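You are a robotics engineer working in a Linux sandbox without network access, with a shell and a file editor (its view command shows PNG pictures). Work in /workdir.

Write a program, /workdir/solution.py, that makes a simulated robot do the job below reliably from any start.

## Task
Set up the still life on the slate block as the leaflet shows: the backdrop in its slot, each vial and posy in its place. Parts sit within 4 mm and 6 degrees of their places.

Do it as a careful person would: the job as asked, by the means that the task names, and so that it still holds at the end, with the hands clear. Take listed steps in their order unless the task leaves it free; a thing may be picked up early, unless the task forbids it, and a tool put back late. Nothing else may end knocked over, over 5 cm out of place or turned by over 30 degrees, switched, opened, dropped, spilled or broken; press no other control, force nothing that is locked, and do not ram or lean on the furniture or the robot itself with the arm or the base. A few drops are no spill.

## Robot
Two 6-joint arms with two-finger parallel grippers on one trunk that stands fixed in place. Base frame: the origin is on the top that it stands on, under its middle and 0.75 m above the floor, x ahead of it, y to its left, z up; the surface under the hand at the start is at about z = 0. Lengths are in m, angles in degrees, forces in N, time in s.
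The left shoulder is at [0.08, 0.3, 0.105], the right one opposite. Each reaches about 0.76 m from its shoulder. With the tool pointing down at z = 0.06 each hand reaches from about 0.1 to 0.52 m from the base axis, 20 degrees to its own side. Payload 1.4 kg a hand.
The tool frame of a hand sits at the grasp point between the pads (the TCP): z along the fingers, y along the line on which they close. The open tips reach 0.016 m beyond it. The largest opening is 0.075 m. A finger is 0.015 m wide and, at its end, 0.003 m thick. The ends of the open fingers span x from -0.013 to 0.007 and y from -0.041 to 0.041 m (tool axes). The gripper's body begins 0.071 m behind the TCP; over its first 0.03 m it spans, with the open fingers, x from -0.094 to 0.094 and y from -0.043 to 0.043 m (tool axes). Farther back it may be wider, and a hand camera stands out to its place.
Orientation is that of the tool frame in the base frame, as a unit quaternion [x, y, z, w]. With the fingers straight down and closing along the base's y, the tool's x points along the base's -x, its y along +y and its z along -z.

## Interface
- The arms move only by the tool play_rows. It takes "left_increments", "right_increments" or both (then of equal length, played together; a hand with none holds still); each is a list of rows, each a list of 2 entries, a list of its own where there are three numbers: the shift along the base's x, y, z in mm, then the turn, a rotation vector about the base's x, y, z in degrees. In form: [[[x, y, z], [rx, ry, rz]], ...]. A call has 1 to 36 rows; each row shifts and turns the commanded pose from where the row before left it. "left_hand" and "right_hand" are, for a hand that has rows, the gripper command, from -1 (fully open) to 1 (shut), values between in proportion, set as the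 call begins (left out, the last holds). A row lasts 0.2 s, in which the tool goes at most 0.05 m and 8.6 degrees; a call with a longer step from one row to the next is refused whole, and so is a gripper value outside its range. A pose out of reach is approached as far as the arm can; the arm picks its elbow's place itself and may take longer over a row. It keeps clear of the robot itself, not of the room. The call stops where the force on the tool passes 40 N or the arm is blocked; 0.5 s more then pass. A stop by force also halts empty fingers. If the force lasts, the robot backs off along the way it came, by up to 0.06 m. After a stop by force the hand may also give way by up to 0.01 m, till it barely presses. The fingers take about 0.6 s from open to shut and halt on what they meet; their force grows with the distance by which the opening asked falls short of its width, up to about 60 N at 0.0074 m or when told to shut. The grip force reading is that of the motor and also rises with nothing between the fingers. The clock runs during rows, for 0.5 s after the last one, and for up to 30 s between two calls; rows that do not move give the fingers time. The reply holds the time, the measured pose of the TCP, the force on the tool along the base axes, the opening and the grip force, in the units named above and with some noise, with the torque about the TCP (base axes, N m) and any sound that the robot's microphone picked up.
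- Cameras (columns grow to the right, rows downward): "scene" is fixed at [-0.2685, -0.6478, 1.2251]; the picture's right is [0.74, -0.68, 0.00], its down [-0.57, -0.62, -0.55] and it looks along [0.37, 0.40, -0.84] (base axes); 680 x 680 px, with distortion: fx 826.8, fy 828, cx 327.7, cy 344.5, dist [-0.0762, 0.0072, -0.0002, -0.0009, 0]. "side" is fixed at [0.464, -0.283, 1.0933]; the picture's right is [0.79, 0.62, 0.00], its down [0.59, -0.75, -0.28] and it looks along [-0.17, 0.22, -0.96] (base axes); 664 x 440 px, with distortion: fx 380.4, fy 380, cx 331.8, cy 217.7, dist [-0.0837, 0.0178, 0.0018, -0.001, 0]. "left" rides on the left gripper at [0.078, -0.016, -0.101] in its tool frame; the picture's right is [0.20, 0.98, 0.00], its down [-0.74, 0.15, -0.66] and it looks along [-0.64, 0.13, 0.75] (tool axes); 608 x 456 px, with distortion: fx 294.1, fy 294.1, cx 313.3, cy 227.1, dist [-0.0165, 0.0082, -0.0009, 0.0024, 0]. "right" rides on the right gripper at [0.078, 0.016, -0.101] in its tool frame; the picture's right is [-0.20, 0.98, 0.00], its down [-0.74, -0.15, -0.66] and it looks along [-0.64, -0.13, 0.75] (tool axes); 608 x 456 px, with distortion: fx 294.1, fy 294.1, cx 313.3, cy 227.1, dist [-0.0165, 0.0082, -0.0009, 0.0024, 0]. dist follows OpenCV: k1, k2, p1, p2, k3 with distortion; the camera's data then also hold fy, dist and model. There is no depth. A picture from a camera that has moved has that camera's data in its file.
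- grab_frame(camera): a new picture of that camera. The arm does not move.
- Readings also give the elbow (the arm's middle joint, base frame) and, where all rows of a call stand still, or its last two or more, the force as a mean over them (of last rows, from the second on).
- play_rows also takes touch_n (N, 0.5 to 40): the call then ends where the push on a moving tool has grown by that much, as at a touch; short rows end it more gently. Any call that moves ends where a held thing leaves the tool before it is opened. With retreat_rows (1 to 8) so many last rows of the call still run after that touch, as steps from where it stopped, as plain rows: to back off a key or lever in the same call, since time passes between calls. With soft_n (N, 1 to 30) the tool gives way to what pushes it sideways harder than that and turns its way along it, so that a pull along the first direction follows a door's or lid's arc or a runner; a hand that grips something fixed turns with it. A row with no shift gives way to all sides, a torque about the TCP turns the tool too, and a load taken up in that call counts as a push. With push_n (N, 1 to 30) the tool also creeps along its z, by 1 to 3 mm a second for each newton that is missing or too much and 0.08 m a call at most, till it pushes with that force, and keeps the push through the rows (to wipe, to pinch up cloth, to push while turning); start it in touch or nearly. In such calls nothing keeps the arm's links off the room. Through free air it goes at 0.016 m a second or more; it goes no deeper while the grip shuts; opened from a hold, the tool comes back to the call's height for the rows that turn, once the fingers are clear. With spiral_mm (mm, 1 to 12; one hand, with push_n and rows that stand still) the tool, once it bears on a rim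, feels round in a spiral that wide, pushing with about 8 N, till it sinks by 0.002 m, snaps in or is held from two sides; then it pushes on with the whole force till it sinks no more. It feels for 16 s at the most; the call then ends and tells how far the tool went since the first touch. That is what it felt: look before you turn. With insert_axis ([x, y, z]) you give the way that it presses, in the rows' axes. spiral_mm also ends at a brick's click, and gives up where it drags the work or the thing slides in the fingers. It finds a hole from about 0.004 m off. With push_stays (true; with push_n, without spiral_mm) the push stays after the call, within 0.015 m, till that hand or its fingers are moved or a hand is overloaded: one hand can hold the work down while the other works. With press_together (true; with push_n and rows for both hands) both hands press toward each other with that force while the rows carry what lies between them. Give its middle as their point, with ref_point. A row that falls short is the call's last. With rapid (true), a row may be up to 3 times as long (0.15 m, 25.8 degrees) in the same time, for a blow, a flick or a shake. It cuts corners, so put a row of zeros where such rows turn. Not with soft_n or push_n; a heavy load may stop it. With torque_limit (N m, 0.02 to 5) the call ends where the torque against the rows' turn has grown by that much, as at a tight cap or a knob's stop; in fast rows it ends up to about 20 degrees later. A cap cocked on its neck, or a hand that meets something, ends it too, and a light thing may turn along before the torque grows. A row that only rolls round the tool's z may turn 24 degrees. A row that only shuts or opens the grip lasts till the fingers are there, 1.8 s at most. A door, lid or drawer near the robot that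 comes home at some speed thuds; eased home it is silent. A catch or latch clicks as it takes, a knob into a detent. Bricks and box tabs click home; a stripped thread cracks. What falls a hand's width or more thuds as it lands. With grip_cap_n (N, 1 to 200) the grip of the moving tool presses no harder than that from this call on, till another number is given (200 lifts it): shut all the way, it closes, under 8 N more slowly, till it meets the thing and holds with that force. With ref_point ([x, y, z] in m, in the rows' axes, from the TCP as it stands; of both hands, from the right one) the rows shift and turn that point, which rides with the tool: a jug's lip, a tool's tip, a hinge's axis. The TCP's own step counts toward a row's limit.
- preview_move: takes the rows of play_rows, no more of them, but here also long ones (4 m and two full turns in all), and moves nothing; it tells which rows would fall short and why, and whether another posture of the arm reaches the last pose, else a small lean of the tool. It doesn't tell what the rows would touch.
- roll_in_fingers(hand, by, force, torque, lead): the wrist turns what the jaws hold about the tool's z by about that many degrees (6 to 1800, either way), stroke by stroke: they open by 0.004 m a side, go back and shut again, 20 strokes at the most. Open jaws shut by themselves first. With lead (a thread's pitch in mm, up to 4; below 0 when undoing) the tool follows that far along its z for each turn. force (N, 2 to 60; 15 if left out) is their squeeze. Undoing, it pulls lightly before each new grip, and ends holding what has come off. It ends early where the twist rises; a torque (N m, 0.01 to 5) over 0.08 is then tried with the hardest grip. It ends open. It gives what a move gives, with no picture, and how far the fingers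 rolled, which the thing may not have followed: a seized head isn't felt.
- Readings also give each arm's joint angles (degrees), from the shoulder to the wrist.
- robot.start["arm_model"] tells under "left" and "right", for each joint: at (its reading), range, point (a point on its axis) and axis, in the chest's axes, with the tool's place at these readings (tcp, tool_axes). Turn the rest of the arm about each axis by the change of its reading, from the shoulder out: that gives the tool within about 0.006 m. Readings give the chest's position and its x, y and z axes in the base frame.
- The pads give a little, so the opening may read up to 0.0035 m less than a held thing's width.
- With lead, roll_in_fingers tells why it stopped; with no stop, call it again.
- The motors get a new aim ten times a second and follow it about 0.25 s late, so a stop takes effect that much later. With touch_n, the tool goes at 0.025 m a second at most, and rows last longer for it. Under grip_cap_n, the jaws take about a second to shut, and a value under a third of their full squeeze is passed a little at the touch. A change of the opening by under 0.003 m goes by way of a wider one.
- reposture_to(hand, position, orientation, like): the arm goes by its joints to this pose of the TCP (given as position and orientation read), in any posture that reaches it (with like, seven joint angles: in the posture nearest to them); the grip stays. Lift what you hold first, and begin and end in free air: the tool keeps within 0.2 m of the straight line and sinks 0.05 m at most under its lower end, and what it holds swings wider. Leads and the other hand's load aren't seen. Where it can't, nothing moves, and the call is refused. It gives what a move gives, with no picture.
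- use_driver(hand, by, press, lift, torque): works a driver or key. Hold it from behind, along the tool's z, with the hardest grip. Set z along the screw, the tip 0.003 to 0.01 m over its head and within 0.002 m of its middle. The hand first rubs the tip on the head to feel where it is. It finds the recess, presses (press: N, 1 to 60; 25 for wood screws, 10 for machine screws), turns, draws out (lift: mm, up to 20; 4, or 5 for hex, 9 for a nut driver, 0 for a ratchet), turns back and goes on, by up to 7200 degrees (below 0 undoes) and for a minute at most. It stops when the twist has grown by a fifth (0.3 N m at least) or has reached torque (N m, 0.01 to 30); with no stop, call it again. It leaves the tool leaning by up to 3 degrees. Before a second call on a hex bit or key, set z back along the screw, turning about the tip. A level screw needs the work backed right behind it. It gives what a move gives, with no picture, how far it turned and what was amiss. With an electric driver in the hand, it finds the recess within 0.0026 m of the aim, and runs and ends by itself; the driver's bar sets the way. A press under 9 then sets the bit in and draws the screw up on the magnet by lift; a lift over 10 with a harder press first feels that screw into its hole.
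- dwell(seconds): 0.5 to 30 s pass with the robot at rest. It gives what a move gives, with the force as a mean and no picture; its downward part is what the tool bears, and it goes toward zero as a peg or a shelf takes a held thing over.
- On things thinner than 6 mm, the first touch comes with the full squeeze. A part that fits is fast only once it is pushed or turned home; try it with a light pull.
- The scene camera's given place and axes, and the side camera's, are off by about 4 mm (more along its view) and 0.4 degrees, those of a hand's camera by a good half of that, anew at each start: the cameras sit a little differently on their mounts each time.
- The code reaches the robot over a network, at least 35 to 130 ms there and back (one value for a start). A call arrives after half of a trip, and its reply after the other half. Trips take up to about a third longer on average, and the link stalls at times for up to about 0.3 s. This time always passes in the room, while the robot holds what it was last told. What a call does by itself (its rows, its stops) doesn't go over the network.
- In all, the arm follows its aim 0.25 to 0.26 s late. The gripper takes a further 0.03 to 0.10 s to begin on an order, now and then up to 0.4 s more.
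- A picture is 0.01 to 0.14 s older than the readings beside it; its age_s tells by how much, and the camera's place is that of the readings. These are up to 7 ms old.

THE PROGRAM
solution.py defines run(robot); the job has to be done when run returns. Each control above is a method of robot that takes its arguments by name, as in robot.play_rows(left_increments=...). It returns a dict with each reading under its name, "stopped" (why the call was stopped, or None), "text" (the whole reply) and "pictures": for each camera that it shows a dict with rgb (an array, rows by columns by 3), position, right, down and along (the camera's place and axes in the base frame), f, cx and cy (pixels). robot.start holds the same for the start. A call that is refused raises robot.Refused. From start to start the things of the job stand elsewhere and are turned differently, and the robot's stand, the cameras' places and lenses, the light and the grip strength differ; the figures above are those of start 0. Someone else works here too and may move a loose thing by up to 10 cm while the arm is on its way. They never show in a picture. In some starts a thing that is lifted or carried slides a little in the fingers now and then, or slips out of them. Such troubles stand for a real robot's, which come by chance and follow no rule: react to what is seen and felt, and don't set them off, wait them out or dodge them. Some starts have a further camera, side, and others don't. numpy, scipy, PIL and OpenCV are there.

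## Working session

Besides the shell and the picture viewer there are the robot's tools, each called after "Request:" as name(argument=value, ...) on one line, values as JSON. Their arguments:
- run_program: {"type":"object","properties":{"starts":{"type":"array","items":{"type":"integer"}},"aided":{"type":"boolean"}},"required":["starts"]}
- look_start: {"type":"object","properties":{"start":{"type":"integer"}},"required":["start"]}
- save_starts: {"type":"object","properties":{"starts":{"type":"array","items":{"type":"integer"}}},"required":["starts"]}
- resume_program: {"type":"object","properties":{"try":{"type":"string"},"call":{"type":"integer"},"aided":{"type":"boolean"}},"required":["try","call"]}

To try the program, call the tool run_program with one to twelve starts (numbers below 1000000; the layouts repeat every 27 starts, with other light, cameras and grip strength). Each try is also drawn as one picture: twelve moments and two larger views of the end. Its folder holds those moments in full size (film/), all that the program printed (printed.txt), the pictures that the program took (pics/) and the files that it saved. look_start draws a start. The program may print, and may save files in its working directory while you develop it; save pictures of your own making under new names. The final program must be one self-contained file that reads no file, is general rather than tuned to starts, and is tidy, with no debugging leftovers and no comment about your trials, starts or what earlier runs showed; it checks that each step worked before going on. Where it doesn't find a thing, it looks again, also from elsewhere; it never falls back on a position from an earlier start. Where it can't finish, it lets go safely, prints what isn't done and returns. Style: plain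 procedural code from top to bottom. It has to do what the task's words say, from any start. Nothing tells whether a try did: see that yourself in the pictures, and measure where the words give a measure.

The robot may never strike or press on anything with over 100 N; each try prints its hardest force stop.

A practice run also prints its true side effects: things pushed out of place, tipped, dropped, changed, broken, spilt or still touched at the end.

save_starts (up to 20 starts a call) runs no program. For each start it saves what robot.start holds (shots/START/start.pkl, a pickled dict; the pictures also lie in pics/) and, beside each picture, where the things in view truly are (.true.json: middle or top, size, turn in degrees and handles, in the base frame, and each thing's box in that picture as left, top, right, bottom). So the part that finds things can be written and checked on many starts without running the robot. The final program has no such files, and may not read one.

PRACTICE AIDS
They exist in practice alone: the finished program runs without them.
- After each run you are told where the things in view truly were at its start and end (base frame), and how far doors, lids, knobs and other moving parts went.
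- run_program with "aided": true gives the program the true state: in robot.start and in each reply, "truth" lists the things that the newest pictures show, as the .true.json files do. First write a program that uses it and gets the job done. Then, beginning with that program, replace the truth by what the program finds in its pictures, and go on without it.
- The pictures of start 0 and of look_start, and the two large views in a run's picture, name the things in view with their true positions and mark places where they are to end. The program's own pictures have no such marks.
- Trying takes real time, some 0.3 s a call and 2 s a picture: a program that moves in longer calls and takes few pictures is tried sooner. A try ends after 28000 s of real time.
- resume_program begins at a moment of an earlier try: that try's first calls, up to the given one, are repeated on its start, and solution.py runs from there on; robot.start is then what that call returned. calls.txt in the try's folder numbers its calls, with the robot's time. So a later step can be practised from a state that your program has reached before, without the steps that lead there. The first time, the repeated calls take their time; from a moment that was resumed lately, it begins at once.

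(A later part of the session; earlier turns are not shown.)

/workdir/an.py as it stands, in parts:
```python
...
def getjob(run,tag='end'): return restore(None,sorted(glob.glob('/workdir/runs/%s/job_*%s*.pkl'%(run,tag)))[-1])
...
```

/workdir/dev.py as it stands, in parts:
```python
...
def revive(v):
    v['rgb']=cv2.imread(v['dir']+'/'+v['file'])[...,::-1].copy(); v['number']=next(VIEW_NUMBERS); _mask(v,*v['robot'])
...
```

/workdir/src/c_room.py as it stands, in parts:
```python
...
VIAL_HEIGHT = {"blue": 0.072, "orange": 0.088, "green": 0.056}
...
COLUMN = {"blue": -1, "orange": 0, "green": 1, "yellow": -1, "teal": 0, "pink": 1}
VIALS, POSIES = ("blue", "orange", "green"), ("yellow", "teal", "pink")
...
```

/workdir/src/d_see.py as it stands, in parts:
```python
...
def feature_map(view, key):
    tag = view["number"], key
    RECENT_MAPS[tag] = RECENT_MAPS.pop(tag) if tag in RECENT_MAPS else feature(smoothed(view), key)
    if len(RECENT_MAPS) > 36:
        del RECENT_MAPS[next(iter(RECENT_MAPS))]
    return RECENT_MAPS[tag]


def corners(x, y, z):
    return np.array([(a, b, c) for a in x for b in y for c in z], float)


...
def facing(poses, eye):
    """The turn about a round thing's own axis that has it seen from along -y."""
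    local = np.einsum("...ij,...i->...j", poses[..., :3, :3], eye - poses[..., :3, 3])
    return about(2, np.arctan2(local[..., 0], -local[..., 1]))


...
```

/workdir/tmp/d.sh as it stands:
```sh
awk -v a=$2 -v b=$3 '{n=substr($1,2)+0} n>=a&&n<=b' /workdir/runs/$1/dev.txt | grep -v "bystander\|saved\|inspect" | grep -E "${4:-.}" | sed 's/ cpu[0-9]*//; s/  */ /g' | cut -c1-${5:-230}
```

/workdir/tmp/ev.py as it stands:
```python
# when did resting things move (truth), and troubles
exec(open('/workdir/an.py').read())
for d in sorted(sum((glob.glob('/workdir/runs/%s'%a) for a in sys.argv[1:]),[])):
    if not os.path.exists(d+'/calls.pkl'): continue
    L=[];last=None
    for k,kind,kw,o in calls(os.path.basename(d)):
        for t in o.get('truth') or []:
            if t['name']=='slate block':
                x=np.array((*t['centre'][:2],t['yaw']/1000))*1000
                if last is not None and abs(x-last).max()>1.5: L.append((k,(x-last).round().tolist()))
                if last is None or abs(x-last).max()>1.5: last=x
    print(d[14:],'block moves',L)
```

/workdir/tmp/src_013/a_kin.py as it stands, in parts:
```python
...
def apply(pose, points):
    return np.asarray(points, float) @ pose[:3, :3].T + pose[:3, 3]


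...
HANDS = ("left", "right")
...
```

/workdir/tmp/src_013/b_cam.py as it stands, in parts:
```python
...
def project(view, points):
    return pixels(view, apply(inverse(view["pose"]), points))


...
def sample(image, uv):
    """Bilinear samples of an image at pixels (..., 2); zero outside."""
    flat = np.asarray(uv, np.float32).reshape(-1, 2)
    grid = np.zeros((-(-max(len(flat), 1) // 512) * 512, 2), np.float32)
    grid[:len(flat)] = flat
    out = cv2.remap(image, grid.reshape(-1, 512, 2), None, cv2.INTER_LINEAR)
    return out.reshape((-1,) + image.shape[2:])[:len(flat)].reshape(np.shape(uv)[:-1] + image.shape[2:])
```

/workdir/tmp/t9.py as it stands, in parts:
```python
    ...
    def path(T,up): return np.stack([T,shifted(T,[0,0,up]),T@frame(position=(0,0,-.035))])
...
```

```bash
cd /workdir && sh tmp/d.sh 014_start4 285 325 . 260; awk '$1>=288 && $1<=345' runs/014_start4/sight.txt | grep -v "yellow\|teal\|pink" | head -70; cat tmp/ov2.py; python tmp/ev.py '014*' '013*'
```

```text
[293 534s] measured green 1 in tool [-0.69 -0.11 0.28 0.04 -1.74 0.04] sd [1.58 0.97 0.93 0.68 2.02 0.68] chi 0.9 true err [-0.8 -0.7 -0. ] tilt 1.7/0
[293 534s] firm [-0.61 0.21 0.03 -0.1 -0.43 -0.1 ] true err [-0.3 -0.6 0.2] tilt 0.5/0
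[298 552s] OFFER green 1 (8, 0) 1.0 [0.3 0.1 4.4] [-1.9 2.2 -1.6] [ 0.2 -0.4 -7.2] [ 0.2 -0.5 -12.4] true off [-0. 0.3 10. ] tilt 1
[321 565s] TROUBLE not found: block ['recover']
290 v/133_left.png block 1 77 78
290 v/133_left.png orange 1 21 21
290 v/133_left.png green 1 21 21
291 v/134_scene.png block 0 42 77
291 v/134_scene.png orange 1 37 41
292 v/135_side.png block 0 3 3
292 v/135_side.png orange 1 38 41
293 v/136_right.png block 0 20 27
293 v/136_right.png orange 0 0 0
293 v/136_right.png green 0 12 23
299 v/137_left.png block 0 30 32
299 v/137_left.png orange 1 21 21
299 v/137_left.png green 0 2 4
300 v/138_scene.png block 1 43 76
300 v/138_scene.png orange 1 37 41
301 v/139_side.png block 0 5 5
301 v/139_side.png orange 1 38 41
302 v/140_right.png block 0 31 36
302 v/140_right.png green -1 10 26
304 v/141_scene.png orange 1 37 41
305 v/142_side.png orange 1 38 41
306 v/143_left.png orange 1 21 21
306 v/143_left.png green 0 2 4
307 v/144_right.png green 1 13 22
307 v/141_scene.png block 0 40 76
307 v/142_side.png block 0 18 26
307 v/143_left.png block 0 39 42
307 v/144_right.png block 1 43 71
307 v/141_scene.png block 0 42 77
307 v/142_side.png block 0 10 14
307 v/143_left.png block 1 73 82
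307 v/144_right.png block 0 30 36
307 v/141_scene.png block -1 41 144
307 v/142_side.png block 0 22 43
307 v/143_left.png block -1 32 99
307 v/144_right.png block 0 10 16
310 v/145_scene.png orange 1 37 41
311 v/146_side.png orange 1 38 41
313 v/148_right.png orange 0 0 0
313 v/145_scene.png block 0 14 26
313 v/148_right.png block 0 4 9
313 v/145_scene.png block 0 40 77
313 v/146_side.png block 0 9 12
313 v/148_right.png block 0 25 37
313 v/145_scene.png block 0 7 19
313 v/148_right.png block 0 6 16
314 v/149_scene.png orange 1 36 41
315 v/150_side.png orange 1 38 41
315 v/145_scene.png block 0 4 15
315 v/146_side.png block -1 15 82
315 v/149_scene.png block 0 7 13
315 v/150_side.png block -1 14 80
315 v/145_scene.png block 0 40 77
315 v/146_side.png block 0 9 12
315 v/148_right.png block 0 28 37
315 v/149_scene.png block 0 40 77
315 v/150_side.png block 0 11 15
315 v/145_scene.png block 0 7 19
315 v/148_right.png block 0 5 16
315 v/149_scene.png block 0 10 23
316 v/151_scene.png orange 1 37 41
317 v/152_side.png orange 1 38 41
317 v/145_scene.png block 0 13 40
317 v/146_side.png block -1 13 102
317 v/149_scene.png block 0 13 41
317 v/150_side.png block -1 12 97
317 v/151_scene.png block 0 3 17
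317 v/152_side.png block -1 31 132
317 v/145_scene.png block 0 40 77
317 v/146_side.png block 0 9 12
# python tmp/ov2.py RUN:jobtag:name:view,view ...   overlays of logged fits
exec(open('/workdir/an.py').read())
ims=[]
for a in sys.argv[1:]:
    run,tag,name,vs=a.split(':'); job=restore(None,sorted(glob.glob('/workdir/runs/%s/job_*%s*.pkl'%(run,tag)))[0])
    for k in vs.split(','):
        v=DEV['views'][int(k)-1]
        f=sorted([f for n,w,f in job['log'] if n==name and w is v],key=lambda f:-f['hits'])
        ims.append(overlay(v,name,f[0]['pose'] if f else job['world'][name],420,'%s %s %s %s'%(run[4:],k,v['name'],'%d/%d'%(f[0]['hits'],f[0]['visible']) if f else '-')))
mont(ims,3,'ov.png')
013_start0 block moves []
013_start10 block moves []
013_start11 block moves []
013_start13 block moves []
013_start14 block moves []
013_start2 block moves []
013_start4 block moves []
013_start6 block moves []
013_start9 block moves []
014_start0 block moves [(34, [52.0, 44.0, 1.0])]
014_start1 block moves [(701, [12.0, 11.0, 7.0])]
014_start11 block moves []
014_start14 block moves []
014_start26 block moves [(525, [-7.0, 19.0, 6.0]), (529, [4.0, 15.0, 0.0]), (531, [-3.0, -15.0, 0.0])]
014_start4 block moves []
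014_start6 block moves [(685, [-3.0, -17.0, -6.0])]
```

View /workdir/runs/014_start4/film.png

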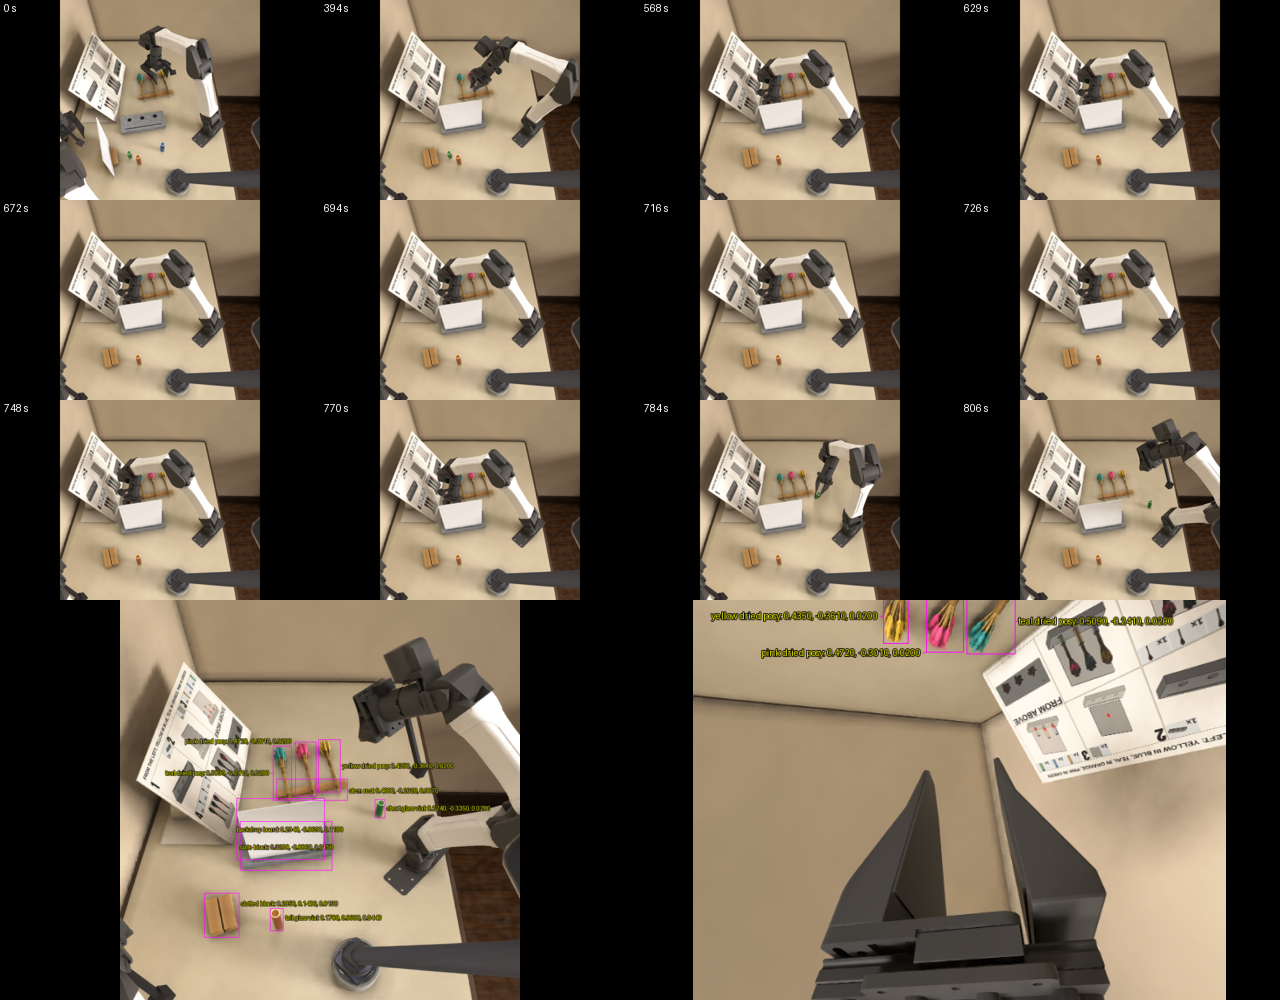

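```bash
cd /workdir && for r in runs/014*; do echo $r; grep -B2 -E "REVIEW (pink|teal|yellow)" $r/dev.txt | grep -E "inspect|REVIEW" | sed 's/ cpu[0-9]*//; s/  */ /g' | awk '/inspect/{printf "(%s %s) ",$5,$6; next}{print}' ; done | cut -c1-150
```

```text
runs/014_start0
(3 0.0025) (4 0.0025) [386 725s] REVIEW pink 5 [-0.4 1.2 0.5] true [0.3 1.7 2. ] tilt 0
(1 0.0034) (2 0.0025) [431 808s] REVIEW teal 3 [-1.1 0.2 -0.1] true [-0.5 0.8 2. ] tilt 0
(2 0.0025) (3 0.0025) [472 875s] REVIEW yellow 4 [ 1. -1.5 0.1] true [ 0.2 -0.4 2. ] tilt 0
(2 0.0025) (2 0.0025) [483 889s] REVIEW yellow 3 [ 0.2 -0.9 -0.4] true [ 0.2 -0.4 2. ] tilt 0
(0 0.0034) (1 0.0025) [490 897s] REVIEW teal 2 [-0.6 0.4 0. ] true [-0.5 0.8 2. ] tilt 0
(1 0.0033) (2 0.0025) [497 908s] REVIEW pink 2 [-5.3 -5.2 -0.2] true [0.3 1.7 2. ] tilt 0
(1 0.0033) (1 0.0033) [509 928s] REVIEW yellow 2 [ 0.3 -1. 0.1] true [ 0.2 -0.4 2. ] tilt 0
(0 0.0034) (1 0.0034) [516 935s] REVIEW teal 2 [-1.4 -0.3 -0.1] true [-0.5 0.8 2. ] tilt 0
(2 0.0025) (3 0.0025) [523 944s] REVIEW pink 4 [ 0.8 1.2 -0. ] true [0.3 1.7 2. ] tilt 0
runs/014_start1
(2 0.0025) (3 0.0025) [622 1158s] REVIEW yellow 3 [-0.8 -0.9 0.1] true [-1.4 -0.4 2. ] tilt 0
(-2 0.0034) [708 1324s] REVIEW teal -3 [ 0. -0. -0.] true [ -23.1 -43. -101. ] tilt 85
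runs/014_start11
(4 0.0025) (5 0.0025) [406 756s] REVIEW yellow 6 [-0.6 0.9 -0.1] true [-0. 1. 2.] tilt 0
(1 0.0033) (2 0.0025) [455 851s] REVIEW teal 3 [-0.2 1. 0. ] true [1. 1. 2.] tilt 0
(3 0.0025) (4 0.0025) [503 945s] REVIEW pink 5 [0.7 1.1 0. ] true [1. 1. 2.] tilt 0
(2 0.0025) (3 0.0025) [514 964s] REVIEW yellow 4 [-1.2 0.8 -0.5] true [-1. 1. 2.] tilt 0
(1 0.0034) (2 0.0025) [520 971s] REVIEW teal 3 [ 0.1 0.8 -0. ] true [1. 1. 2.] tilt 0
(1 0.0034) (2 0.0025) [527 982s] REVIEW pink 2 [ 0.1 0.7 -0. ] true [1. 1. 2.] tilt 0
runs/014_start14
(4 0.0025) (5 0.0025) [398 719s] REVIEW yellow 6 [ 0.2 -0.1 -0.1] true [ 0.6 -0. 2. ] tilt 0
(1 0.0025) (2 0.0025) [445 804s] REVIEW teal 3 [-1.1 -1.1 -0.1] true [-1.1 -0.6 2. ] tilt 0
(2 0.0025) (2 0.0025) [583 1058s] REVIEW pink 2 [-0.2 2.8 0.1] true [-0. 0.9 2. ] tilt 0
(2 0.0025) (3 0.0025) [593 1074s] REVIEW yellow 4 [-0.2 -0.8 -0. ] true [-0.3 0.3 2. ] tilt 0
(1 0.0034) (2 0.0025) [600 1085s] REVIEW teal 3 [-1.1 -1.1 -0. ] true [-1.1 -0.6 2. ] tilt 0
(2 0.0025) (2 0.0025) [607 1091s] REVIEW pink 2 [-0.1 3.6 -0.2] true [-0. 0.9 2. ] tilt 0
(2 0.0026) (2 0.0026) [632 1128s] REVIEW pink 2 [-4.3 8.6 -0.3] true [-1.3 0.3 2. ] tilt 0
(2 0.0025) (3 0.0025) [657 1166s] REVIEW pink 4 [-1.3 2.9 0.4] true [-1.3 3.5 2. ] tilt 3
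(2 0.0026) (3 0.0025) [678 1202s] REVIEW pink 4 [-4. 4.5 0.3] true [-0.7 -1. 2. ] tilt 0
(2 0.0025) (3 0.0025) [699 1238s] REVIEW pink 4 [-0.2 2.6 -0.5] true [0. 4.1 2. ] tilt 3
(2 0.0025) (3 0.0025) [709 1253s] REVIEW yellow 4 [-0.2 -1. 0. ] true [-0.3 0.3 2. ] tilt 0
(1 0.0025) (2 0.0025) [716 1261s] REVIEW teal 3 [-1. -0.9 0. ] true [-1.1 -0.6 2. ] tilt 0
(2 0.0025) (3 0.0025) [723 1272s] REVIEW pink 3 [ 0.5 -5.5 -0.1] true [0. 4.1 2. ] tilt 3
(1 0.0033) (1 0.0033) [744 1308s] REVIEW pink 1 [-0.8 0. -0.1] true [-2.5 2.8 2. ] tilt 3
(2 0.0025) (3 0.0025) [754 1325s] REVIEW yellow 4 [ 0.1 -0.7 -0.1] true [-0.3 0.3 2. ] tilt 0
(0 0.0033) (1 0.0025) [761 1336s] REVIEW teal 2 [-1.1 -1.5 0.1] true [-1.1 -0.6 2. ] tilt 0
(2 0.0025) (2 0.0025) [768 1343s] REVIEW pink 2 [-1.7 -2.6 -0. ] true [-2.5 2.8 2. ] tilt 3
(2 0.0025) (3 0.0025) [793 1381s] REVIEW pink 4 [-0.6 2.7 -0.7] true [-0.9 4.4 2. ] tilt 4
(2 0.0025) (3 0.0025) [803 1397s] REVIEW yellow 4 [-0. -1.2 -0. ] true [-0.3 0.3 2. ] tilt 0
(2 0.0025) (3 0.0025) [810 1406s] REVIEW teal 4 [-1.2 -1.8 0. ] true [-1.1 -0.6 2. ] tilt 0
(2 0.0025) (3 0.0025) [817 1418s] REVIEW pink 3 [-1.2 -0.1 -0.5] true [-0.9 4.4 2. ] tilt 4
runs/014_start26
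(3 0.0025) (4 0.0025) [449 835s] REVIEW yellow 5 [-0.5 -0.8 0.1] true [-0.3 -1.9 2. ] tilt 0
(3 0.0025) (4 0.0025) [648 1193s] REVIEW pink 5 [-2.1 3.1 -0.2] true [-2.3 2.7 2. ] tilt 3
(3 0.0025) (4 0.0025) [675 1240s] REVIEW pink 5 [-0.7 0.1 -0.7] true [-0.6 0.1 2. ] tilt 0
(2 0.0025) (3 0.0025) [688 1267s] REVIEW yellow 4 [-1. 0.6 -0.3] true [-0.6 0.2 2. ] tilt 0
(3 0.0025) (4 0.0025) [695 1275s] REVIEW teal 5 [ 0.2 1.5 -0.7] true [0.8 0.6 2. ] tilt 0
(2 0.0025) (3 0.0025) [702 1284s] REVIEW pink 4 [-0.9 0.7 -0.4] true [-0.6 0.1 2. ] tilt 0
(2 0.0025) (3 0.0025) [756 1371s] REVIEW yellow 4 [-1.3 1. -0.1] true [-0.6 0.2 2. ] tilt 0
(3 0.0025) (4 0.0025) [763 1380s] REVIEW teal 5 [-0.1 2.4 -0.3] true [0.8 0.6 2. ] tilt 0
(2 0.0025) (3 0.0025) [770 1391s] REVIEW pink 4 [-0.5 -0.4 -0.5] true [-0.3 -0.9 2. ] tilt 0
runs/014_start4
runs/014_start6
(3 0.0025) (4 0.0025) [568 1092s] REVIEW pink 5 [ 2.4 1.3 -0. ] true [3.6 1. 2. ] tilt 3
(0 0.0034) [692 1323s] REVIEW teal 0 [ 0.3 -0.2 -0. ] true [-0.1 1.4 2. ] tilt 0
```

```bash
cd /workdir && awk '$3=="pink" && (($1>=624&&$1<=632)||($1>=670&&$1<=678)||($1>=717&&$1<=723)||($1>=811&&$1<=817))' runs/014_start14/sight.txt; awk '$3=="pink" && ($1>=491&&$1<=497)' runs/014_start0/sight.txt
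```

```text
626 v/290_left.png pink 1 31 34
627 v/291_scene.png pink 0 0 0
628 v/292_side.png pink 1 32 38
630 v/293_left.png pink 0 4 4
632 v/294_left.png pink 0 3 3
672 v/309_left.png pink 1 32 35
673 v/310_scene.png pink 0 0 0
674 v/311_side.png pink 1 23 38
676 v/312_left.png pink 1 20 32
678 v/313_left.png pink 1 27 33
718 v/335_scene.png pink 1 20 20
719 v/336_side.png pink 1 40 40
721 v/337_left.png pink 1 33 38
723 v/338_left.png pink 0 5 5
812 v/388_scene.png pink 1 36 38
813 v/389_side.png pink 1 30 40
815 v/390_left.png pink 1 29 36
817 v/391_left.png pink 0 8 8
491 v/237_right.png pink 0 0 0
492 v/238_scene.png pink 0 0 0
493 v/239_side.png pink 1 38 38
495 v/240_left.png pink 1 36 36
497 v/241_left.png pink 0 7 12
```

```bash
cd /workdir && python tmp/ov2.py 014_start14:end:pink:290,292,293,309,311,312,313,336,337,390 014_start0:end:pink:239,240 && ls tmp/ov.png tmp/dry/ov.png
```

```text
tmp/ov.pngls: cannot access 'tmp/dry/ov.png': No such file or directory
```

View /workdir/tmp/ov.png

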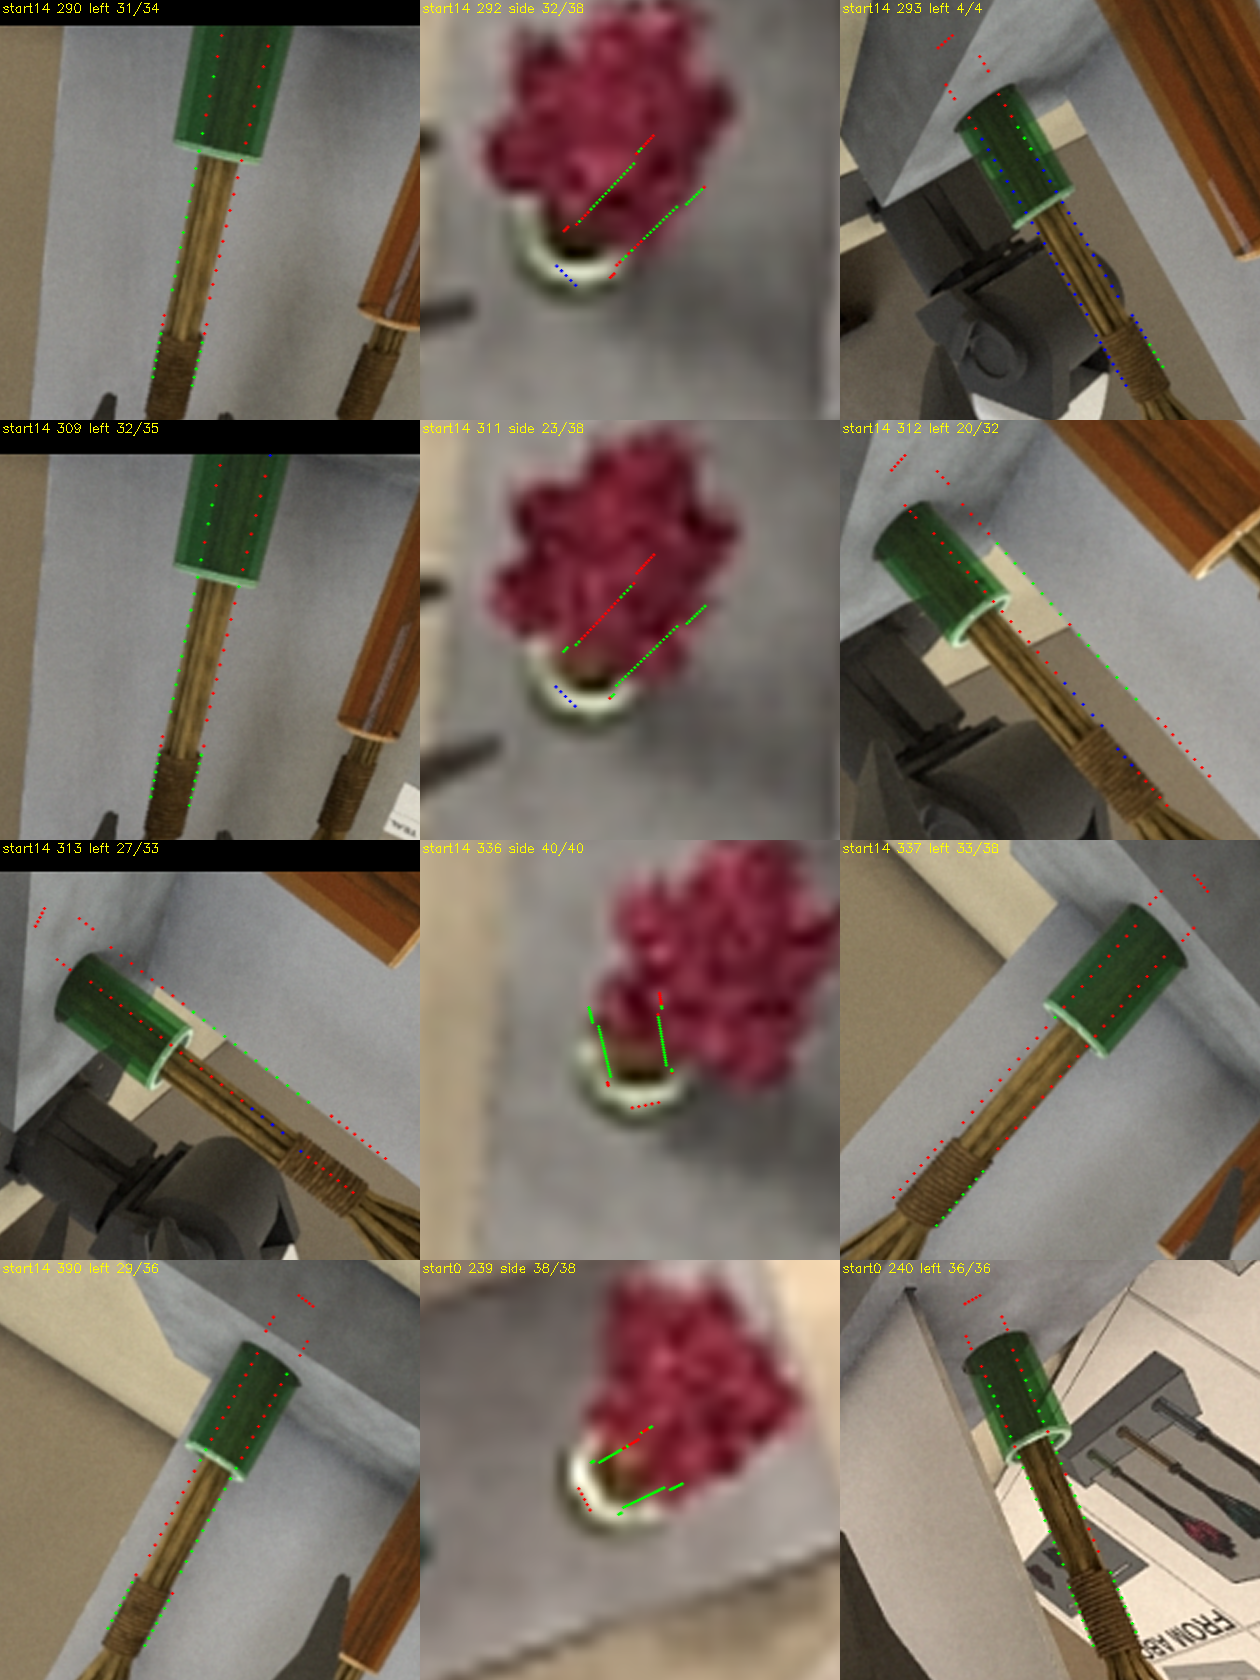

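```bash
cd /workdir && grep -hE "gripped (pink|teal|yellow)" runs/014_start14/dev.txt runs/014_start26/dev.txt runs/014_start6/dev.txt | sed 's/change.*width//; s/miss.*//' | awk '{printf "%s %s %s; ",$1,$5,$6}'; echo; sh tmp/d.sh 014_start14 446 583 'measured|firm|OFFER|TROUBLE|PLAN' 250; echo;  sh tmp/d.sh 014_start1 380 580 'orange|firm|TROUBLE' 250
```

```text
[364 yellow 0.0052; [412 teal 0.0055; [459 pink 0.0055; [500 pink 0.006; [620 pink 0.0086; [645 pink 0.0099; [666 pink 0.0099; [687 pink 0.0107; [732 pink 0.0052; [781 pink 0.0057; [372 yellow 0.0059; [412 yellow 0.0056; [463 teal 0.0066; [503 teal 0.0054; [554 teal 0.0088; [579 pink 0.0057; [613 pink 0.0056; [663 pink 0.0061; [472 pink 0.0146; [499 pink 0.0061; [533 pink 0.0067; [583 teal 0.0072; [619 teal 0.0056; [659 teal 0.0056; [728 yellow 0.0051; 
[473 854s] measured pink 4 in tool [1.41 0.63 0.06 0.19 4.27 0.32] sd [2.56 0.5 1.84 0.59 0.39 0.47] chi 15.8 true err [1.7 0.3 0.2] tilt 89.3/89
[486 871s] PLAN pink 0.012 left (-6,104,82) None
[509 905s] measured pink 1 in tool [-0.36 -0.45 2.55 0.02 3.73 0.04] sd [7.96 0.79 5.27 0.68 3.16 0.49] chi 2.2 true err [ 0. 2.8 -1.6] tilt 3.6/5
[509 905s] firm [-0.03 -0.7 0.18 -0.02 0.35 0.47] true err [ 0.5 0.5 -1.2] tilt 0.7/5
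[514 922s] OFFER pink 0 (4, 0) 1.0 [1.5 0.4 4. ] [ 0.9 0.4 -1.7] [ 1.7 -0.6 -2.1] [-3.8 -3.2 -1.6] true off [-3.2 0.9 53. ] tilt 3
[518 924s] measured pink 1 in tool [-0.27 -0.39 2.11 0.02 3.58 0.03] sd [7.96 0.78 5.27 0.68 3.17 0.49] chi 1.9 true err [ 0.6 2.3 -1.7] tilt 1.9/3
[518 924s] firm [-0.02 -0.6 0.15 -0.03 0.34 0.45] true err [ 1. 0.4 -1.3] tilt 2.2/3
[523 940s] OFFER pink 0 (4, 0) 1.0 [-0.7 -0.1 7.8] [ 1.6 -0.1 -2. ] [ 2.2 -0.9 -2.1] [-4.2 -2.5 -1.9] true off [-3.2 0.9 53. ] tilt 3
[527 942s] measured pink 1 in tool [-0.31 -0.43 2.45 0.02 3.33 0.06] sd [7.96 0.78 5.23 0.68 3.15 0.49] chi 1.9 true err [ 1. 2.9 -1.4] tilt 2.0/3
[527 942s] firm [-0.02 -0.68 0.18 -0.01 0.32 0.45] true err [ 1.5 0.7 -1. ] tilt 2.0/3
[532 959s] OFFER pink 0 (4, 0) -1.0 [0.4 0.6 5.8] [-0.4 0.2 -0.5] [-0.2 -0.5 -2.8] [ 4.7 0.4 -2. ] true off [-2.5 2.8 53. ] tilt 4
[536 960s] measured pink 1 in tool [-0.01 -0.15 0.2 -0.02 4.63 0.2 ] sd [7.96 0.78 5.24 0.68 3.13 0.49] chi 3.1 true err [ 0.8 1.1 -2.5] tilt 4.0/4
[536 960s] firm [ 0. -0.16 -0. -0.09 0.45 0.75] true err [ 0.8 0.9 -1.9] tilt 0.3/4
[541 977s] OFFER pink 0 (4, 0) 1.0 [0.2 0.6 6.3] [ 1.3 0.1 -1.7] [ 1. -1.1 -2.3] [-4. 0.2 -2.4] true off [-0.3 -0. 53. ] tilt 3
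[542 978s] TROUBLE the pink posy doesn't go into its place ['work_on', 'bring', 'set_in']
[554 1002s] measured pink 5 in tool [-2.19 -0.14 -1.42 -0. 3.78 0.1 ] sd [2.82 0.45 0.65 0.68 0.41 0.26] chi 13.0 true err [ 0.9 -0.8 0.2] tilt 13.9/14
[554 1002s] PLAN pink 0.014 left held None
[563 1018s] measured pink 1 in tool [-0.12 -0.4 2.53 0.03 0.61 -0.16] sd [7.99 0.78 5.17 0.69 3.11 0.49] chi 0.6 true err [ 0.1 1.8 -0.6] tilt 1.1/1
[563 1018s] firm [-0.01 -0.68 0.2 0.04 0.05 -0.09] true err [ 0.4 -0.5 -0.5] tilt 0.6/1
[568 1035s] OFFER pink 1 (4, 0) -1.0 [-0.9 -1. 4.6] [ 0.8 -1.2 -0.9] [-0.2 -3.5 -8.8] [-0.8 0.7 -8.8] true off [ 0.9 0.6 45. ] tilt 1
[571 1035s] measured pink 1 in tool [-0.1 -0.37 2.04 0.03 0.4 -0.13] sd [7.99 0.78 5.17 0.69 3.12 0.48] chi 0.5 true err [-1.2 1.9 -0.8] tilt 0.7/1
[571 1035s] firm [-0.01 -0.59 0.16 0.04 0.03 -0.09] true err [-0.9 0. -0.8] tilt 0.6/1

[382 675s] measured orange 1 in tool [-1.03 0.59 1.55 0.08 0.75 0.08] sd [3.04 0.64 3.63 0.78 0.55 0.78] chi 0.8 true err [-0.1 2.5 -1. ] tilt 0.8/1
[382 675s] firm [0.06 0.44 0.21 0.09 0.62 0.09] true err [-0.2 2.3 0.7] tilt 0.9/1
[388 699s] OFFER orange 0 (8, 0) 1.0 [-1.3 1.1 3.1] [-0.9 -1. -0.5] [-0.6 -0.6 -2.2] [-1.4 2.2 -5.2] [-0.4 0.2 -5.2] true off [-0.7 -2. 17. ] tilt 2
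[389 701s] TROUBLE the orange vial doesn't go into its place ['work_on', 'bring', 'set_in']
[398 718s] measured orange 2 in tool [-2.26 0.25 -1.46 -0.13 1.23 -0.13] sd [0.85 0.43 0.95 0.59 0.46 0.59] chi 4.2 true err [ 0.6 1.5 -0.5] tilt 18.2/18
[398 718s] firm [-2.01 0.34 -1.43 -0.15 0.95 -0.15] true err [ 0.7 1.5 -0.4] tilt 18.5/18
[398 718s] PLAN orange 0.014 left held None
[407 729s] measured orange 1 in tool [ 1.17 1.93 2.66 -2.37 4.48 -2.28] sd [3.89 0.36 4. 0.56 0.51 0.58] chi 39.7 true err [ 2.2 6.5 -1.7] tilt 5.1/0
[413 752s] OFFER orange 0 (8, 0) -1.0 [-0.3 -1.1 4.4] [-0.5 -4. -3.7] [ 0.6 -1.4 -4.2] [ 1.9 2. -3.1] [-3.9 2.7 -2.6] true off [-6.4 -6. 22. ] tilt 6
[417 754s] measured orange 1 in tool [-1.98 0.29 -0.72 0.02 0.08 0.01] sd [2.59 0.62 3.25 0.69 4.65 0.69] chi 1.7 true err [-1. 4.2 -2. ] tilt 4.2/5
[417 754s] firm [-1.51 0.26 -1.09 0.01 0.11 0.01] true err [-1. 4.3 -1.4] tilt 4.2/5
[423 778s] OFFER orange 0 (8, 0) -1.0 [-1.8 -0.2 4.6] [-2.6 2. -3.2] [-0.7 -2.2 -3.3] [-1.3 -4.3 -3. ] [-0.4 -3.8 -3. ] true off [ 0.2 -1.4 22. ] tilt 3
[427 779s] measured orange 0 in tool [0. 0. 0. 0. 0. 0.] sd [8. 1. 8. 0.69 5.73 0.69] chi 0.0 true err [-1.1 4.4 -1.4] tilt 1.2/3
[430 779s] measured orange 0 in tool [0. 0. 0. 0. 0. 0.] sd [20. 1.5 20. 0.86 14.32 0.86] chi 0.0 true err [-1.1 4.4 -1.4] tilt 1.2/3
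[436 804s] OFFER orange 0 (8, 0) 1.0 [-0.9 -0.3 4.7] [-0.6 1.4 -2.6] [ 6.9 -1.6 -2.8] [ 4.2 -3. -2.4] [ 2.6 -5.1 -2.3] true off [-4.5 -3.5 22. ] tilt 3
[440 805s] measured orange 0 in tool [0. 0. 0. 0. 0. 0.] sd [8. 1. 8. 0.69 5.73 0.69] chi 0.0 true err [-0.6 3.5 -1.4] tilt 1.1/3
[445 813s] measured orange 0 in tool [-1.56 0.18 -1.78 -0.04 -3.84 -0.03] sd [2.48 1.46 2.18 0.85 0.91 0.85] chi 12.2 true err [ 0.6 -1.1 -0.9] tilt 2.9/3
[451 836s] OFFER orange 0 (8, 0) 1.0 [ 0.4 -0.7 6. ] [-2. 1.3 -2.7] [ 8.4 -2.4 -2.7] [ 5.7 -4. -2.3] [ 1.4 -2.1 -2.5] true off [-2. -5.3 22. ] tilt 3
[452 837s] TROUBLE the orange vial doesn't go into its place ['work_on', 'bring', 'set_in']
[461 863s] measured orange 2 in tool [ 1.12 -0.26 -1.59 0.13 -3.98 0.11] sd [0.91 0.91 1.03 0.66 0.59 0.67] chi 12.9 true err [0.6 0.8 0.5] tilt 6.9/7
[461 863s] PLAN orange 0.014 left held None
[473 892s] measured orange 2 in tool [-2.01 -0.33 -0.15 -0.09 2.4 -0.07] sd [0.86 0.52 0.84 0.68 0.64 0.68] chi 6.0 true err [-0.4 0.6 -0.5] tilt 1.9/3
[473 892s] firm [-1.74 -0.22 -0.27 -0.36 1.78 -0.33] true err [-0.1 0.4 -0.2] tilt 1.4/3
[478 909s] OFFER orange 1 (8, 0) 1.0 [-0.1 -0.6 3.7] [ 0.1 2.3 -2.5] [ 2.7 -0.2 -6.2] [ -0.1 1.1 -17.9] true off [-0.7 -2. 4. ] tilt 2
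[482 909s] measured orange 1 in tool [-0.47 0.22 1.15 0.02 0.24 0.01] sd [2.77 0.62 3.17 0.68 5.04 0.69] chi 0.1 true err [ 1.2 2.4 -1. ] tilt 0.6/2
[482 909s] firm [ 0.14 0.15 0.31 0.01 -0.01 0. ] true err [1.1 2.1 0.1] tilt 0.6/2
[491 921s] REVIEW orange 2 [-0.2 0. 2.6] true [-0.4 -0.6 0. ] tilt 0
```

```bash
cd /workdir && awk '($3=="pink"||$3=="block") && ($1>=505&&$1<=518)' runs/014_start14/sight.txt; echo; awk '($3=="orange"||$3=="block") && ($1>=336&&$1<=445)' runs/014_start1/sight.txt | tr '\n' ';'; ls runs/014_start14/v | sed -n '232,245p' | tr '\n' ' '; for r in runs/014*; do grep -E "measured" $r/dev.txt | awk '{printf "%s%s ",substr($5,1,2),$6}'; echo; done
```

```text
505 v/234_side.png block 0 0 0
507 v/235_scene.png block 0 32 37
507 v/235_scene.png pink 0 0 0
508 v/236_side.png block 0 0 0
509 v/237_left.png pink 1 34 34
516 v/238_scene.png block 0 36 41
516 v/238_scene.png pink 0 0 0
517 v/239_side.png block 0 0 0
518 v/240_left.png pink 1 34 34

336 v/157_left.png block 0 37 68;336 v/157_left.png orange 0 14 27;337 v/158_scene.png block 0 6 6;337 v/158_scene.png orange 0 1 1;338 v/159_side.png block 0 6 9;338 v/159_side.png orange 0 0 0;339 v/160_left.png block 0 35 68;339 v/160_left.png orange -1 5 25;341 v/161_scene.png block 0 10 11;341 v/161_scene.png orange 0 11 11;342 v/162_side.png block 0 6 9;342 v/162_side.png orange 0 0 0;343 v/163_left.png block 1 39 67;343 v/163_left.png orange 0 12 27;344 v/164_scene.png block 0 9 10;344 v/164_scene.png orange 0 11 12;345 v/165_side.png block 0 6 9;345 v/165_side.png orange 0 0 0;346 v/166_left.png block 1 41 67;346 v/166_left.png orange 0 15 28;352 v/167_scene.png block 0 6 6;352 v/167_scene.png orange 0 1 1;353 v/168_side.png block 0 6 9;353 v/168_side.png orange 0 0 0;354 v/169_left.png block 0 36 67;354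 v/169_left.png orange -1 10 30;355 v/170_scene.png block 0 7 7;355 v/170_scene.png orange 0 1 1;356 v/171_side.png block 0 6 9;356 v/171_side.png orange 0 0 0;357 v/172_left.png block 0 34 67;357 v/172_left.png orange -1 6 25;359 v/173_scene.png block 0 9 9;359 v/173_scene.png orange 0 11 12;360 v/174_side.png block 0 6 9;360 v/174_side.png orange 0 0 0;361 v/175_left.png block 1 37 62;361 v/175_left.png orange 0 12 24;362 v/176_scene.png block 0 9 9;362 v/176_scene.png orange 0 10 11;363 v/177_side.png block 0 6 9;363 v/177_side.png orange 0 0 0;364 v/178_left.png block 0 34 63;364 v/178_left.png orange 0 14 26;370 v/179_scene.png block 0 6 6;371 v/180_side.png block 0 6 9;371 v/180_side.png orange 0 0 0;372 v/181_left.png block 0 32 63;372 v/181_left.png orange 0 12 23;373 v/182_scene.png block 0 6 6;374 v/183_side.png block 0 7 9;374 v/183_side.png orange 0 0 0;375 v/184_left.png block 0 35 69;375 v/184_left.png orange -1 6 24;377 v/185_scene.png block 0 8 8;378 v/186_side.png block 0 6 9;378 v/186_side.png orange 0 0 0;379 v/187_left.png block 1 40 62;379 v/187_left.png orange 0 14 27;380 v/188_scene.png block 0 8 8;381 v/189_side.png block 0 7 9;381 v/189_side.png orange 0 0 0;382 v/190_left.png block 1 36 64;382 v/190_left.png orange 1 15 26;393 v/191_right.png block 0 0 0;393 v/191_right.png orange 0 8 8;394 v/192_scene.png block 0 11 11;395 v/193_side.png block 0 3 3;396 v/194_left.png block 1 80 81;396 v/194_left.png orange 1 16 26;398 v/195_right.png block 0 16 16;398 v/195_right.png orange 1 24 24;401 v/196_left.png block 0 39 47;402 v/197_scene.png block 0 25 25;403 v/198_side.png block 0 6 9;405 v/199_scene.png block 0 24 24;405 v/199_scene.png orange 0 11 11;406 v/200_side.png block 0 6 9;406 v/200_side.png orange 0 0 0;407 v/201_left.png block 1 39 53;407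 v/201_left.png orange 1 17 29;415 v/202_scene.png block 0 19 19;416 v/203_side.png block 0 6 9;416 v/203_side.png orange 0 0 0;417 v/204_left.png block 0 28 33;417 v/204_left.png orange 1 14 24;425 v/205_scene.png block 0 15 15;425 v/205_scene.png orange 0 9 10;426 v/206_side.png block 0 7 9;426 v/206_side.png orange 0 0 0;427 v/207_left.png block 0 31 36;427 v/207_left.png orange 0 14 26;428 v/208_scene.png block 0 15 15;428 v/208_scene.png orange 0 9 10;429 v/209_side.png block 0 7 9;429 v/209_side.png orange 0 0 0;430 v/210_left.png block 0 35 44;430 v/210_left.png orange 0 13 26;438 v/211_scene.png block 0 18 18;438 v/211_scene.png orange 0 7 8;439 v/212_side.png block 0 6 9;439 v/212_side.png orange 0 0 0;440 v/213_left.png block 0 27 32;440 v/213_left.png orange 0 12 26;441 v/214_scene.png block 0 18 18;441 v/214_scene.png orange 0 8 9;442 v/215_side.png block 0 7 9;442 v/215_side.png orange 0 0 0;443 v/216_left.png block 0 27 33;443 v/216_left.png orange -1 13 37;445 v/217_right.png block 0 24 27;445 v/217_right.png orange 1 22 23;232_left.png 233_scene.png 234_side.png 235_scene.png 236_side.png 237_left.png 238_scene.png 239_side.png 240_left.png 241_scene.png 242_side.png 243_left.png 244_scene.png 245_side.png bo3 bo3 gr2 gr1 bl2 bl1 or2 or1 pi2 pi1 te1 te1 ye1 ye1 
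bo2 bo1 bl2 bl1 gr1 gr1 gr-1 gr-1 gr0 gr0 gr1 or1 or0 or-1 or0 or0 or-1 or-1 or0 or0 or0 or-1 or0 or1 or2 or1 or1 or0 or0 or0 or0 or2 or2 or1 ye1 ye2 ye1 te2 te2 te1 stin pi1 pi3 
bo3 bo3 bo3 bl1 bl1 gr1 gr1 or2 or2 ye2 ye2 te2 te2 pi2 pi2 
bo2 bo1 bo2 bo2 bl2 bl0 bl0 or1 or1 gr1 gr1 ye3 ye2 te2 te1 pi4 pi1 pi1 pi1 pi1 pi5 pi1 pi1 
bo2 bo2 bo3 bo3 bl2 bl1 or1 or0 or0 gr1 gr1 ye4 ye3 ye1 te3 te2 te2 stin wastopped: pi1 pi3 pi2 
bo1 bo3 bo3 bl2 bl1 gr1 gr1 gr1 
bo2 bo3 bo3 bo3 bo2 bo3 bo3 bl1 bl2 gr2 gr1 or2 or1 or2 or1 stin pi2 pi2 pi2 te3 te3 te2 te1 stin wastopped: ye1 
```

```bash
cd /workdir && python tmp/ov2.py 014_start1:end:orange:157,160,169,194,201,207 014_start1:end:block:157,160,201 014_start14:end:pink:237,240 014_start4:end:green:140
```

```text
(no output)
```

View /workdir/tmp/ov.png

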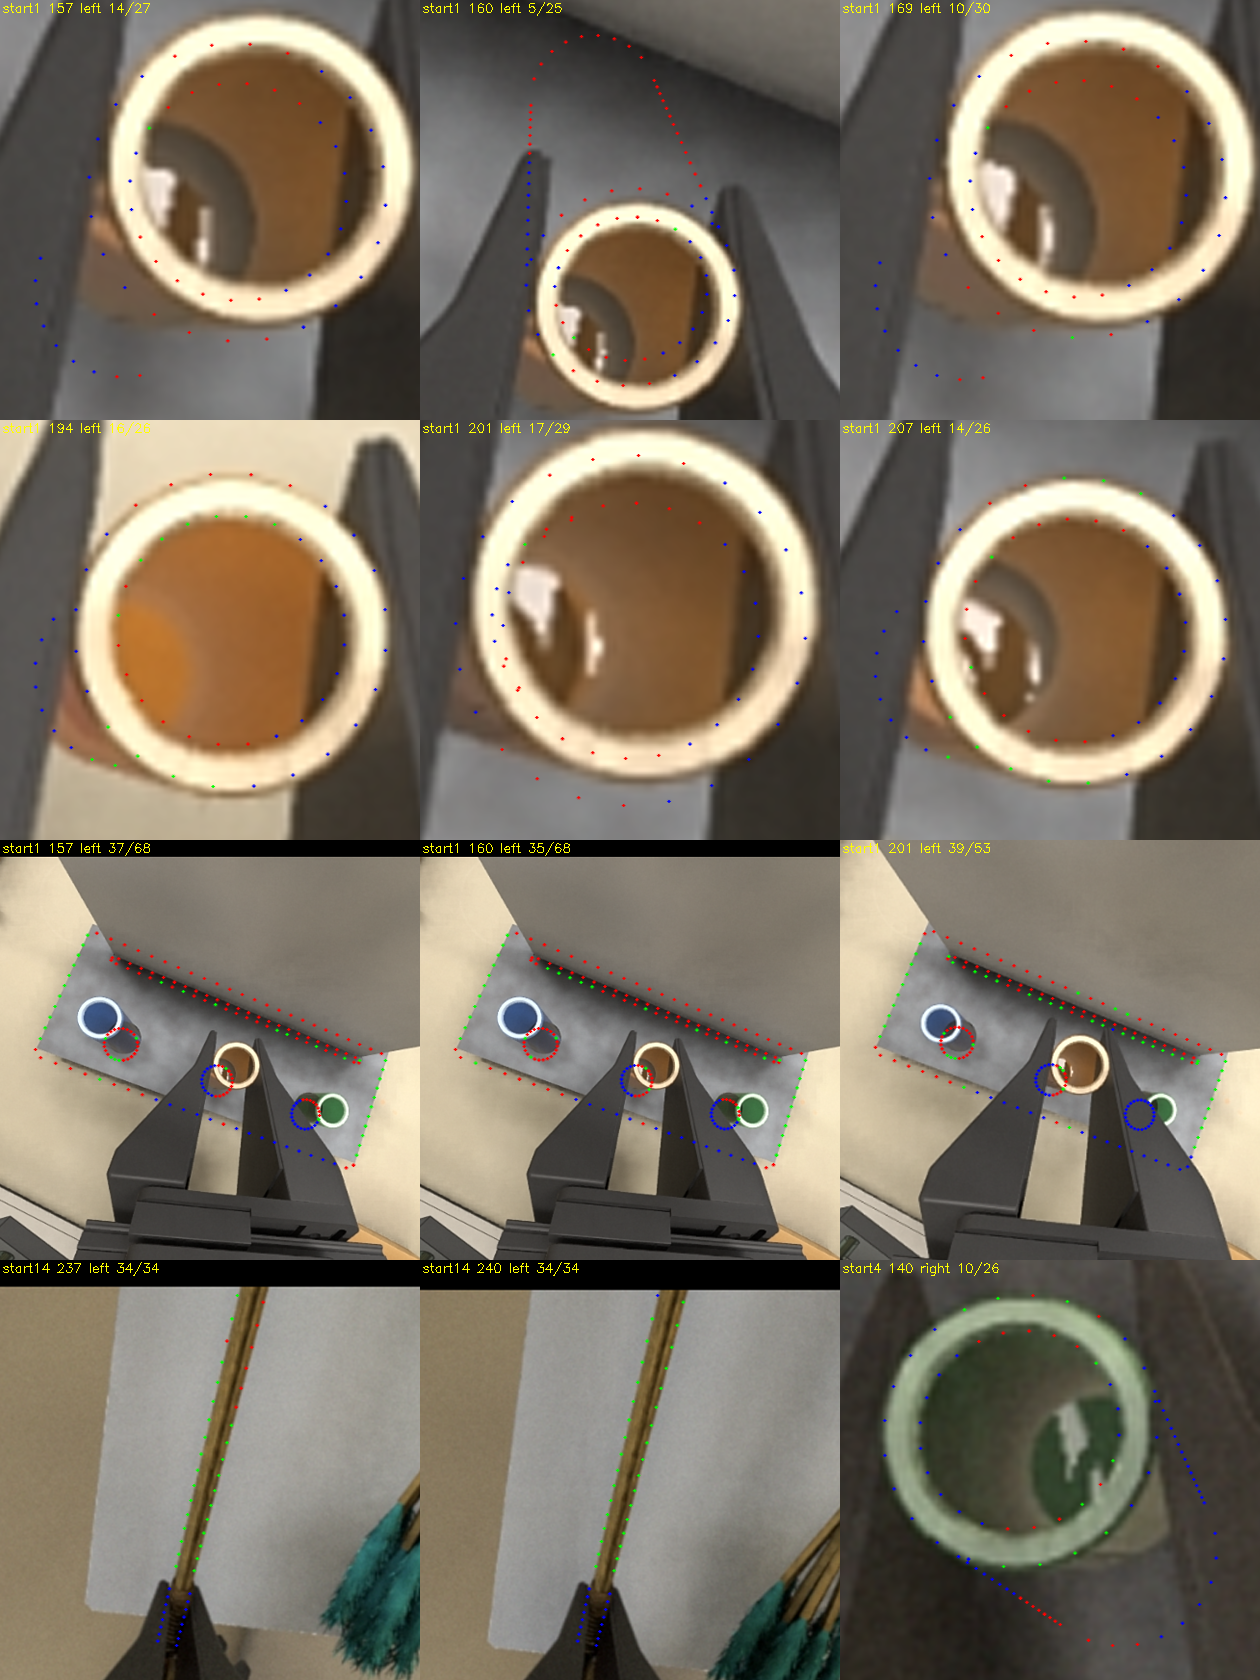

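```bash
cd /workdir && grep -hE "TROUBLE|FOUND" runs/014*/dev.txt | sed 's/\[[^]]*\]//g' | awk '{$1=$1};1' | sed 's/true err.*//' | sort | uniq -c | sort -rn | head -30
cat > tmp/col.py <<'E'
exec(open('/workdir/an.py').read())
import collections
S=collections.defaultdict(list)
for d in sorted(glob.glob('/workdir/runs/014*')):
    job=getjob(os.path.basename(d))
    for name,v,f in job['log']:
        if name in COLUMN and f['visible']>=15 and f['share']>.75:
            had='rgb' in v
            if not had: revive(v)
            z=(0.16,0.175,0.19) if name in POSIES else VIAL_HEIGHT[name]*np.array([.5,.65,.8])
            P=apply(f['pose'],corners((-.008,0,.008) if name in POSIES else (-.005,0,.005),(0,),z)@facing(f['pose'],v['pose'][:3,3]).T)
            uv=project(v,P); fr=sample(v['free'],uv)>0
            if fr.sum()>=6: S[name,v['name'] in HANDS].append((sample(feature_map(v,name),uv)[fr].mean(),d[-2:],v['file'][2:5]))
            if not had: del v['rgb'],v['free']
for k,x in sorted(S.items()):
    a=np.array([t[0] for t in x]); print(k,len(a),np.percentile(a,[1,5,10,25,50]).round(2),[t[1:] for t in sorted(x)[:40:8] if t[0]<.1])
E
python tmp/col.py
```

```text
     17 TROUBLE not found: block
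      8 FOUND teal 
      7 TROUBLE no grip brings the teal posy to its place
      5 TROUBLE no longer seen where it was: block
      4 TROUBLE no longer seen where it was: teal posy
      3 FOUND block 
      2 TROUBLE the teal posy isn't seen in its place
      2 TROUBLE the orange vial doesn't go into its place
      1 TROUBLE the right hand has no hold of the pink posy
      1 TROUBLE the pink posy doesn't go into its place
      1 TROUBLE the left hand was stopped on leaving the teal posy
      1 TROUBLE the board jams on its way in
      1 FOUND pink 
('blue', False) 236 [0.02 0.02 0.04 0.11 0.33] [('t0', '114'), ('t0', '067'), ('t0', '100'), ('t4', '048'), ('t4', '038')]
('blue', True) 186 [0.   0.03 0.34 0.78 1.  ] [('t0', '112'), ('t0', '011')]
('green', False) 370 [0.31 0.33 0.38 0.44 0.6 ] []
('green', True) 234 [0.04 0.37 0.48 0.71 1.  ] [('t1', '139')]
('orange', False) 562 [0.26 0.32 0.39 0.54 0.67] [('14', '136')]
('orange', True) 179 [0.01 0.46 0.67 0.87 1.  ] [('26', '130')]
('pink', False) 746 [0.69 0.8  0.88 0.92 1.  ] [('t6', '212')]
('pink', True) 199 [0.   0.12 0.33 0.67 0.78] [('14', '177')]
('teal', False) 676 [0.   0.71 0.81 0.88 0.91] [('t6', '324'), ('t6', '347')]
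('teal', True) 275 [0.   0.02 0.17 0.46 0.67] [('11', '040'), ('t4', '015'), ('t6', '025')]
('yellow', False) 614 [0.56 0.68 0.79 0.85 0.9 ] []
('yellow', True) 165 [0.15 0.33 0.51 0.63 0.78] [('t0', '110')]
```

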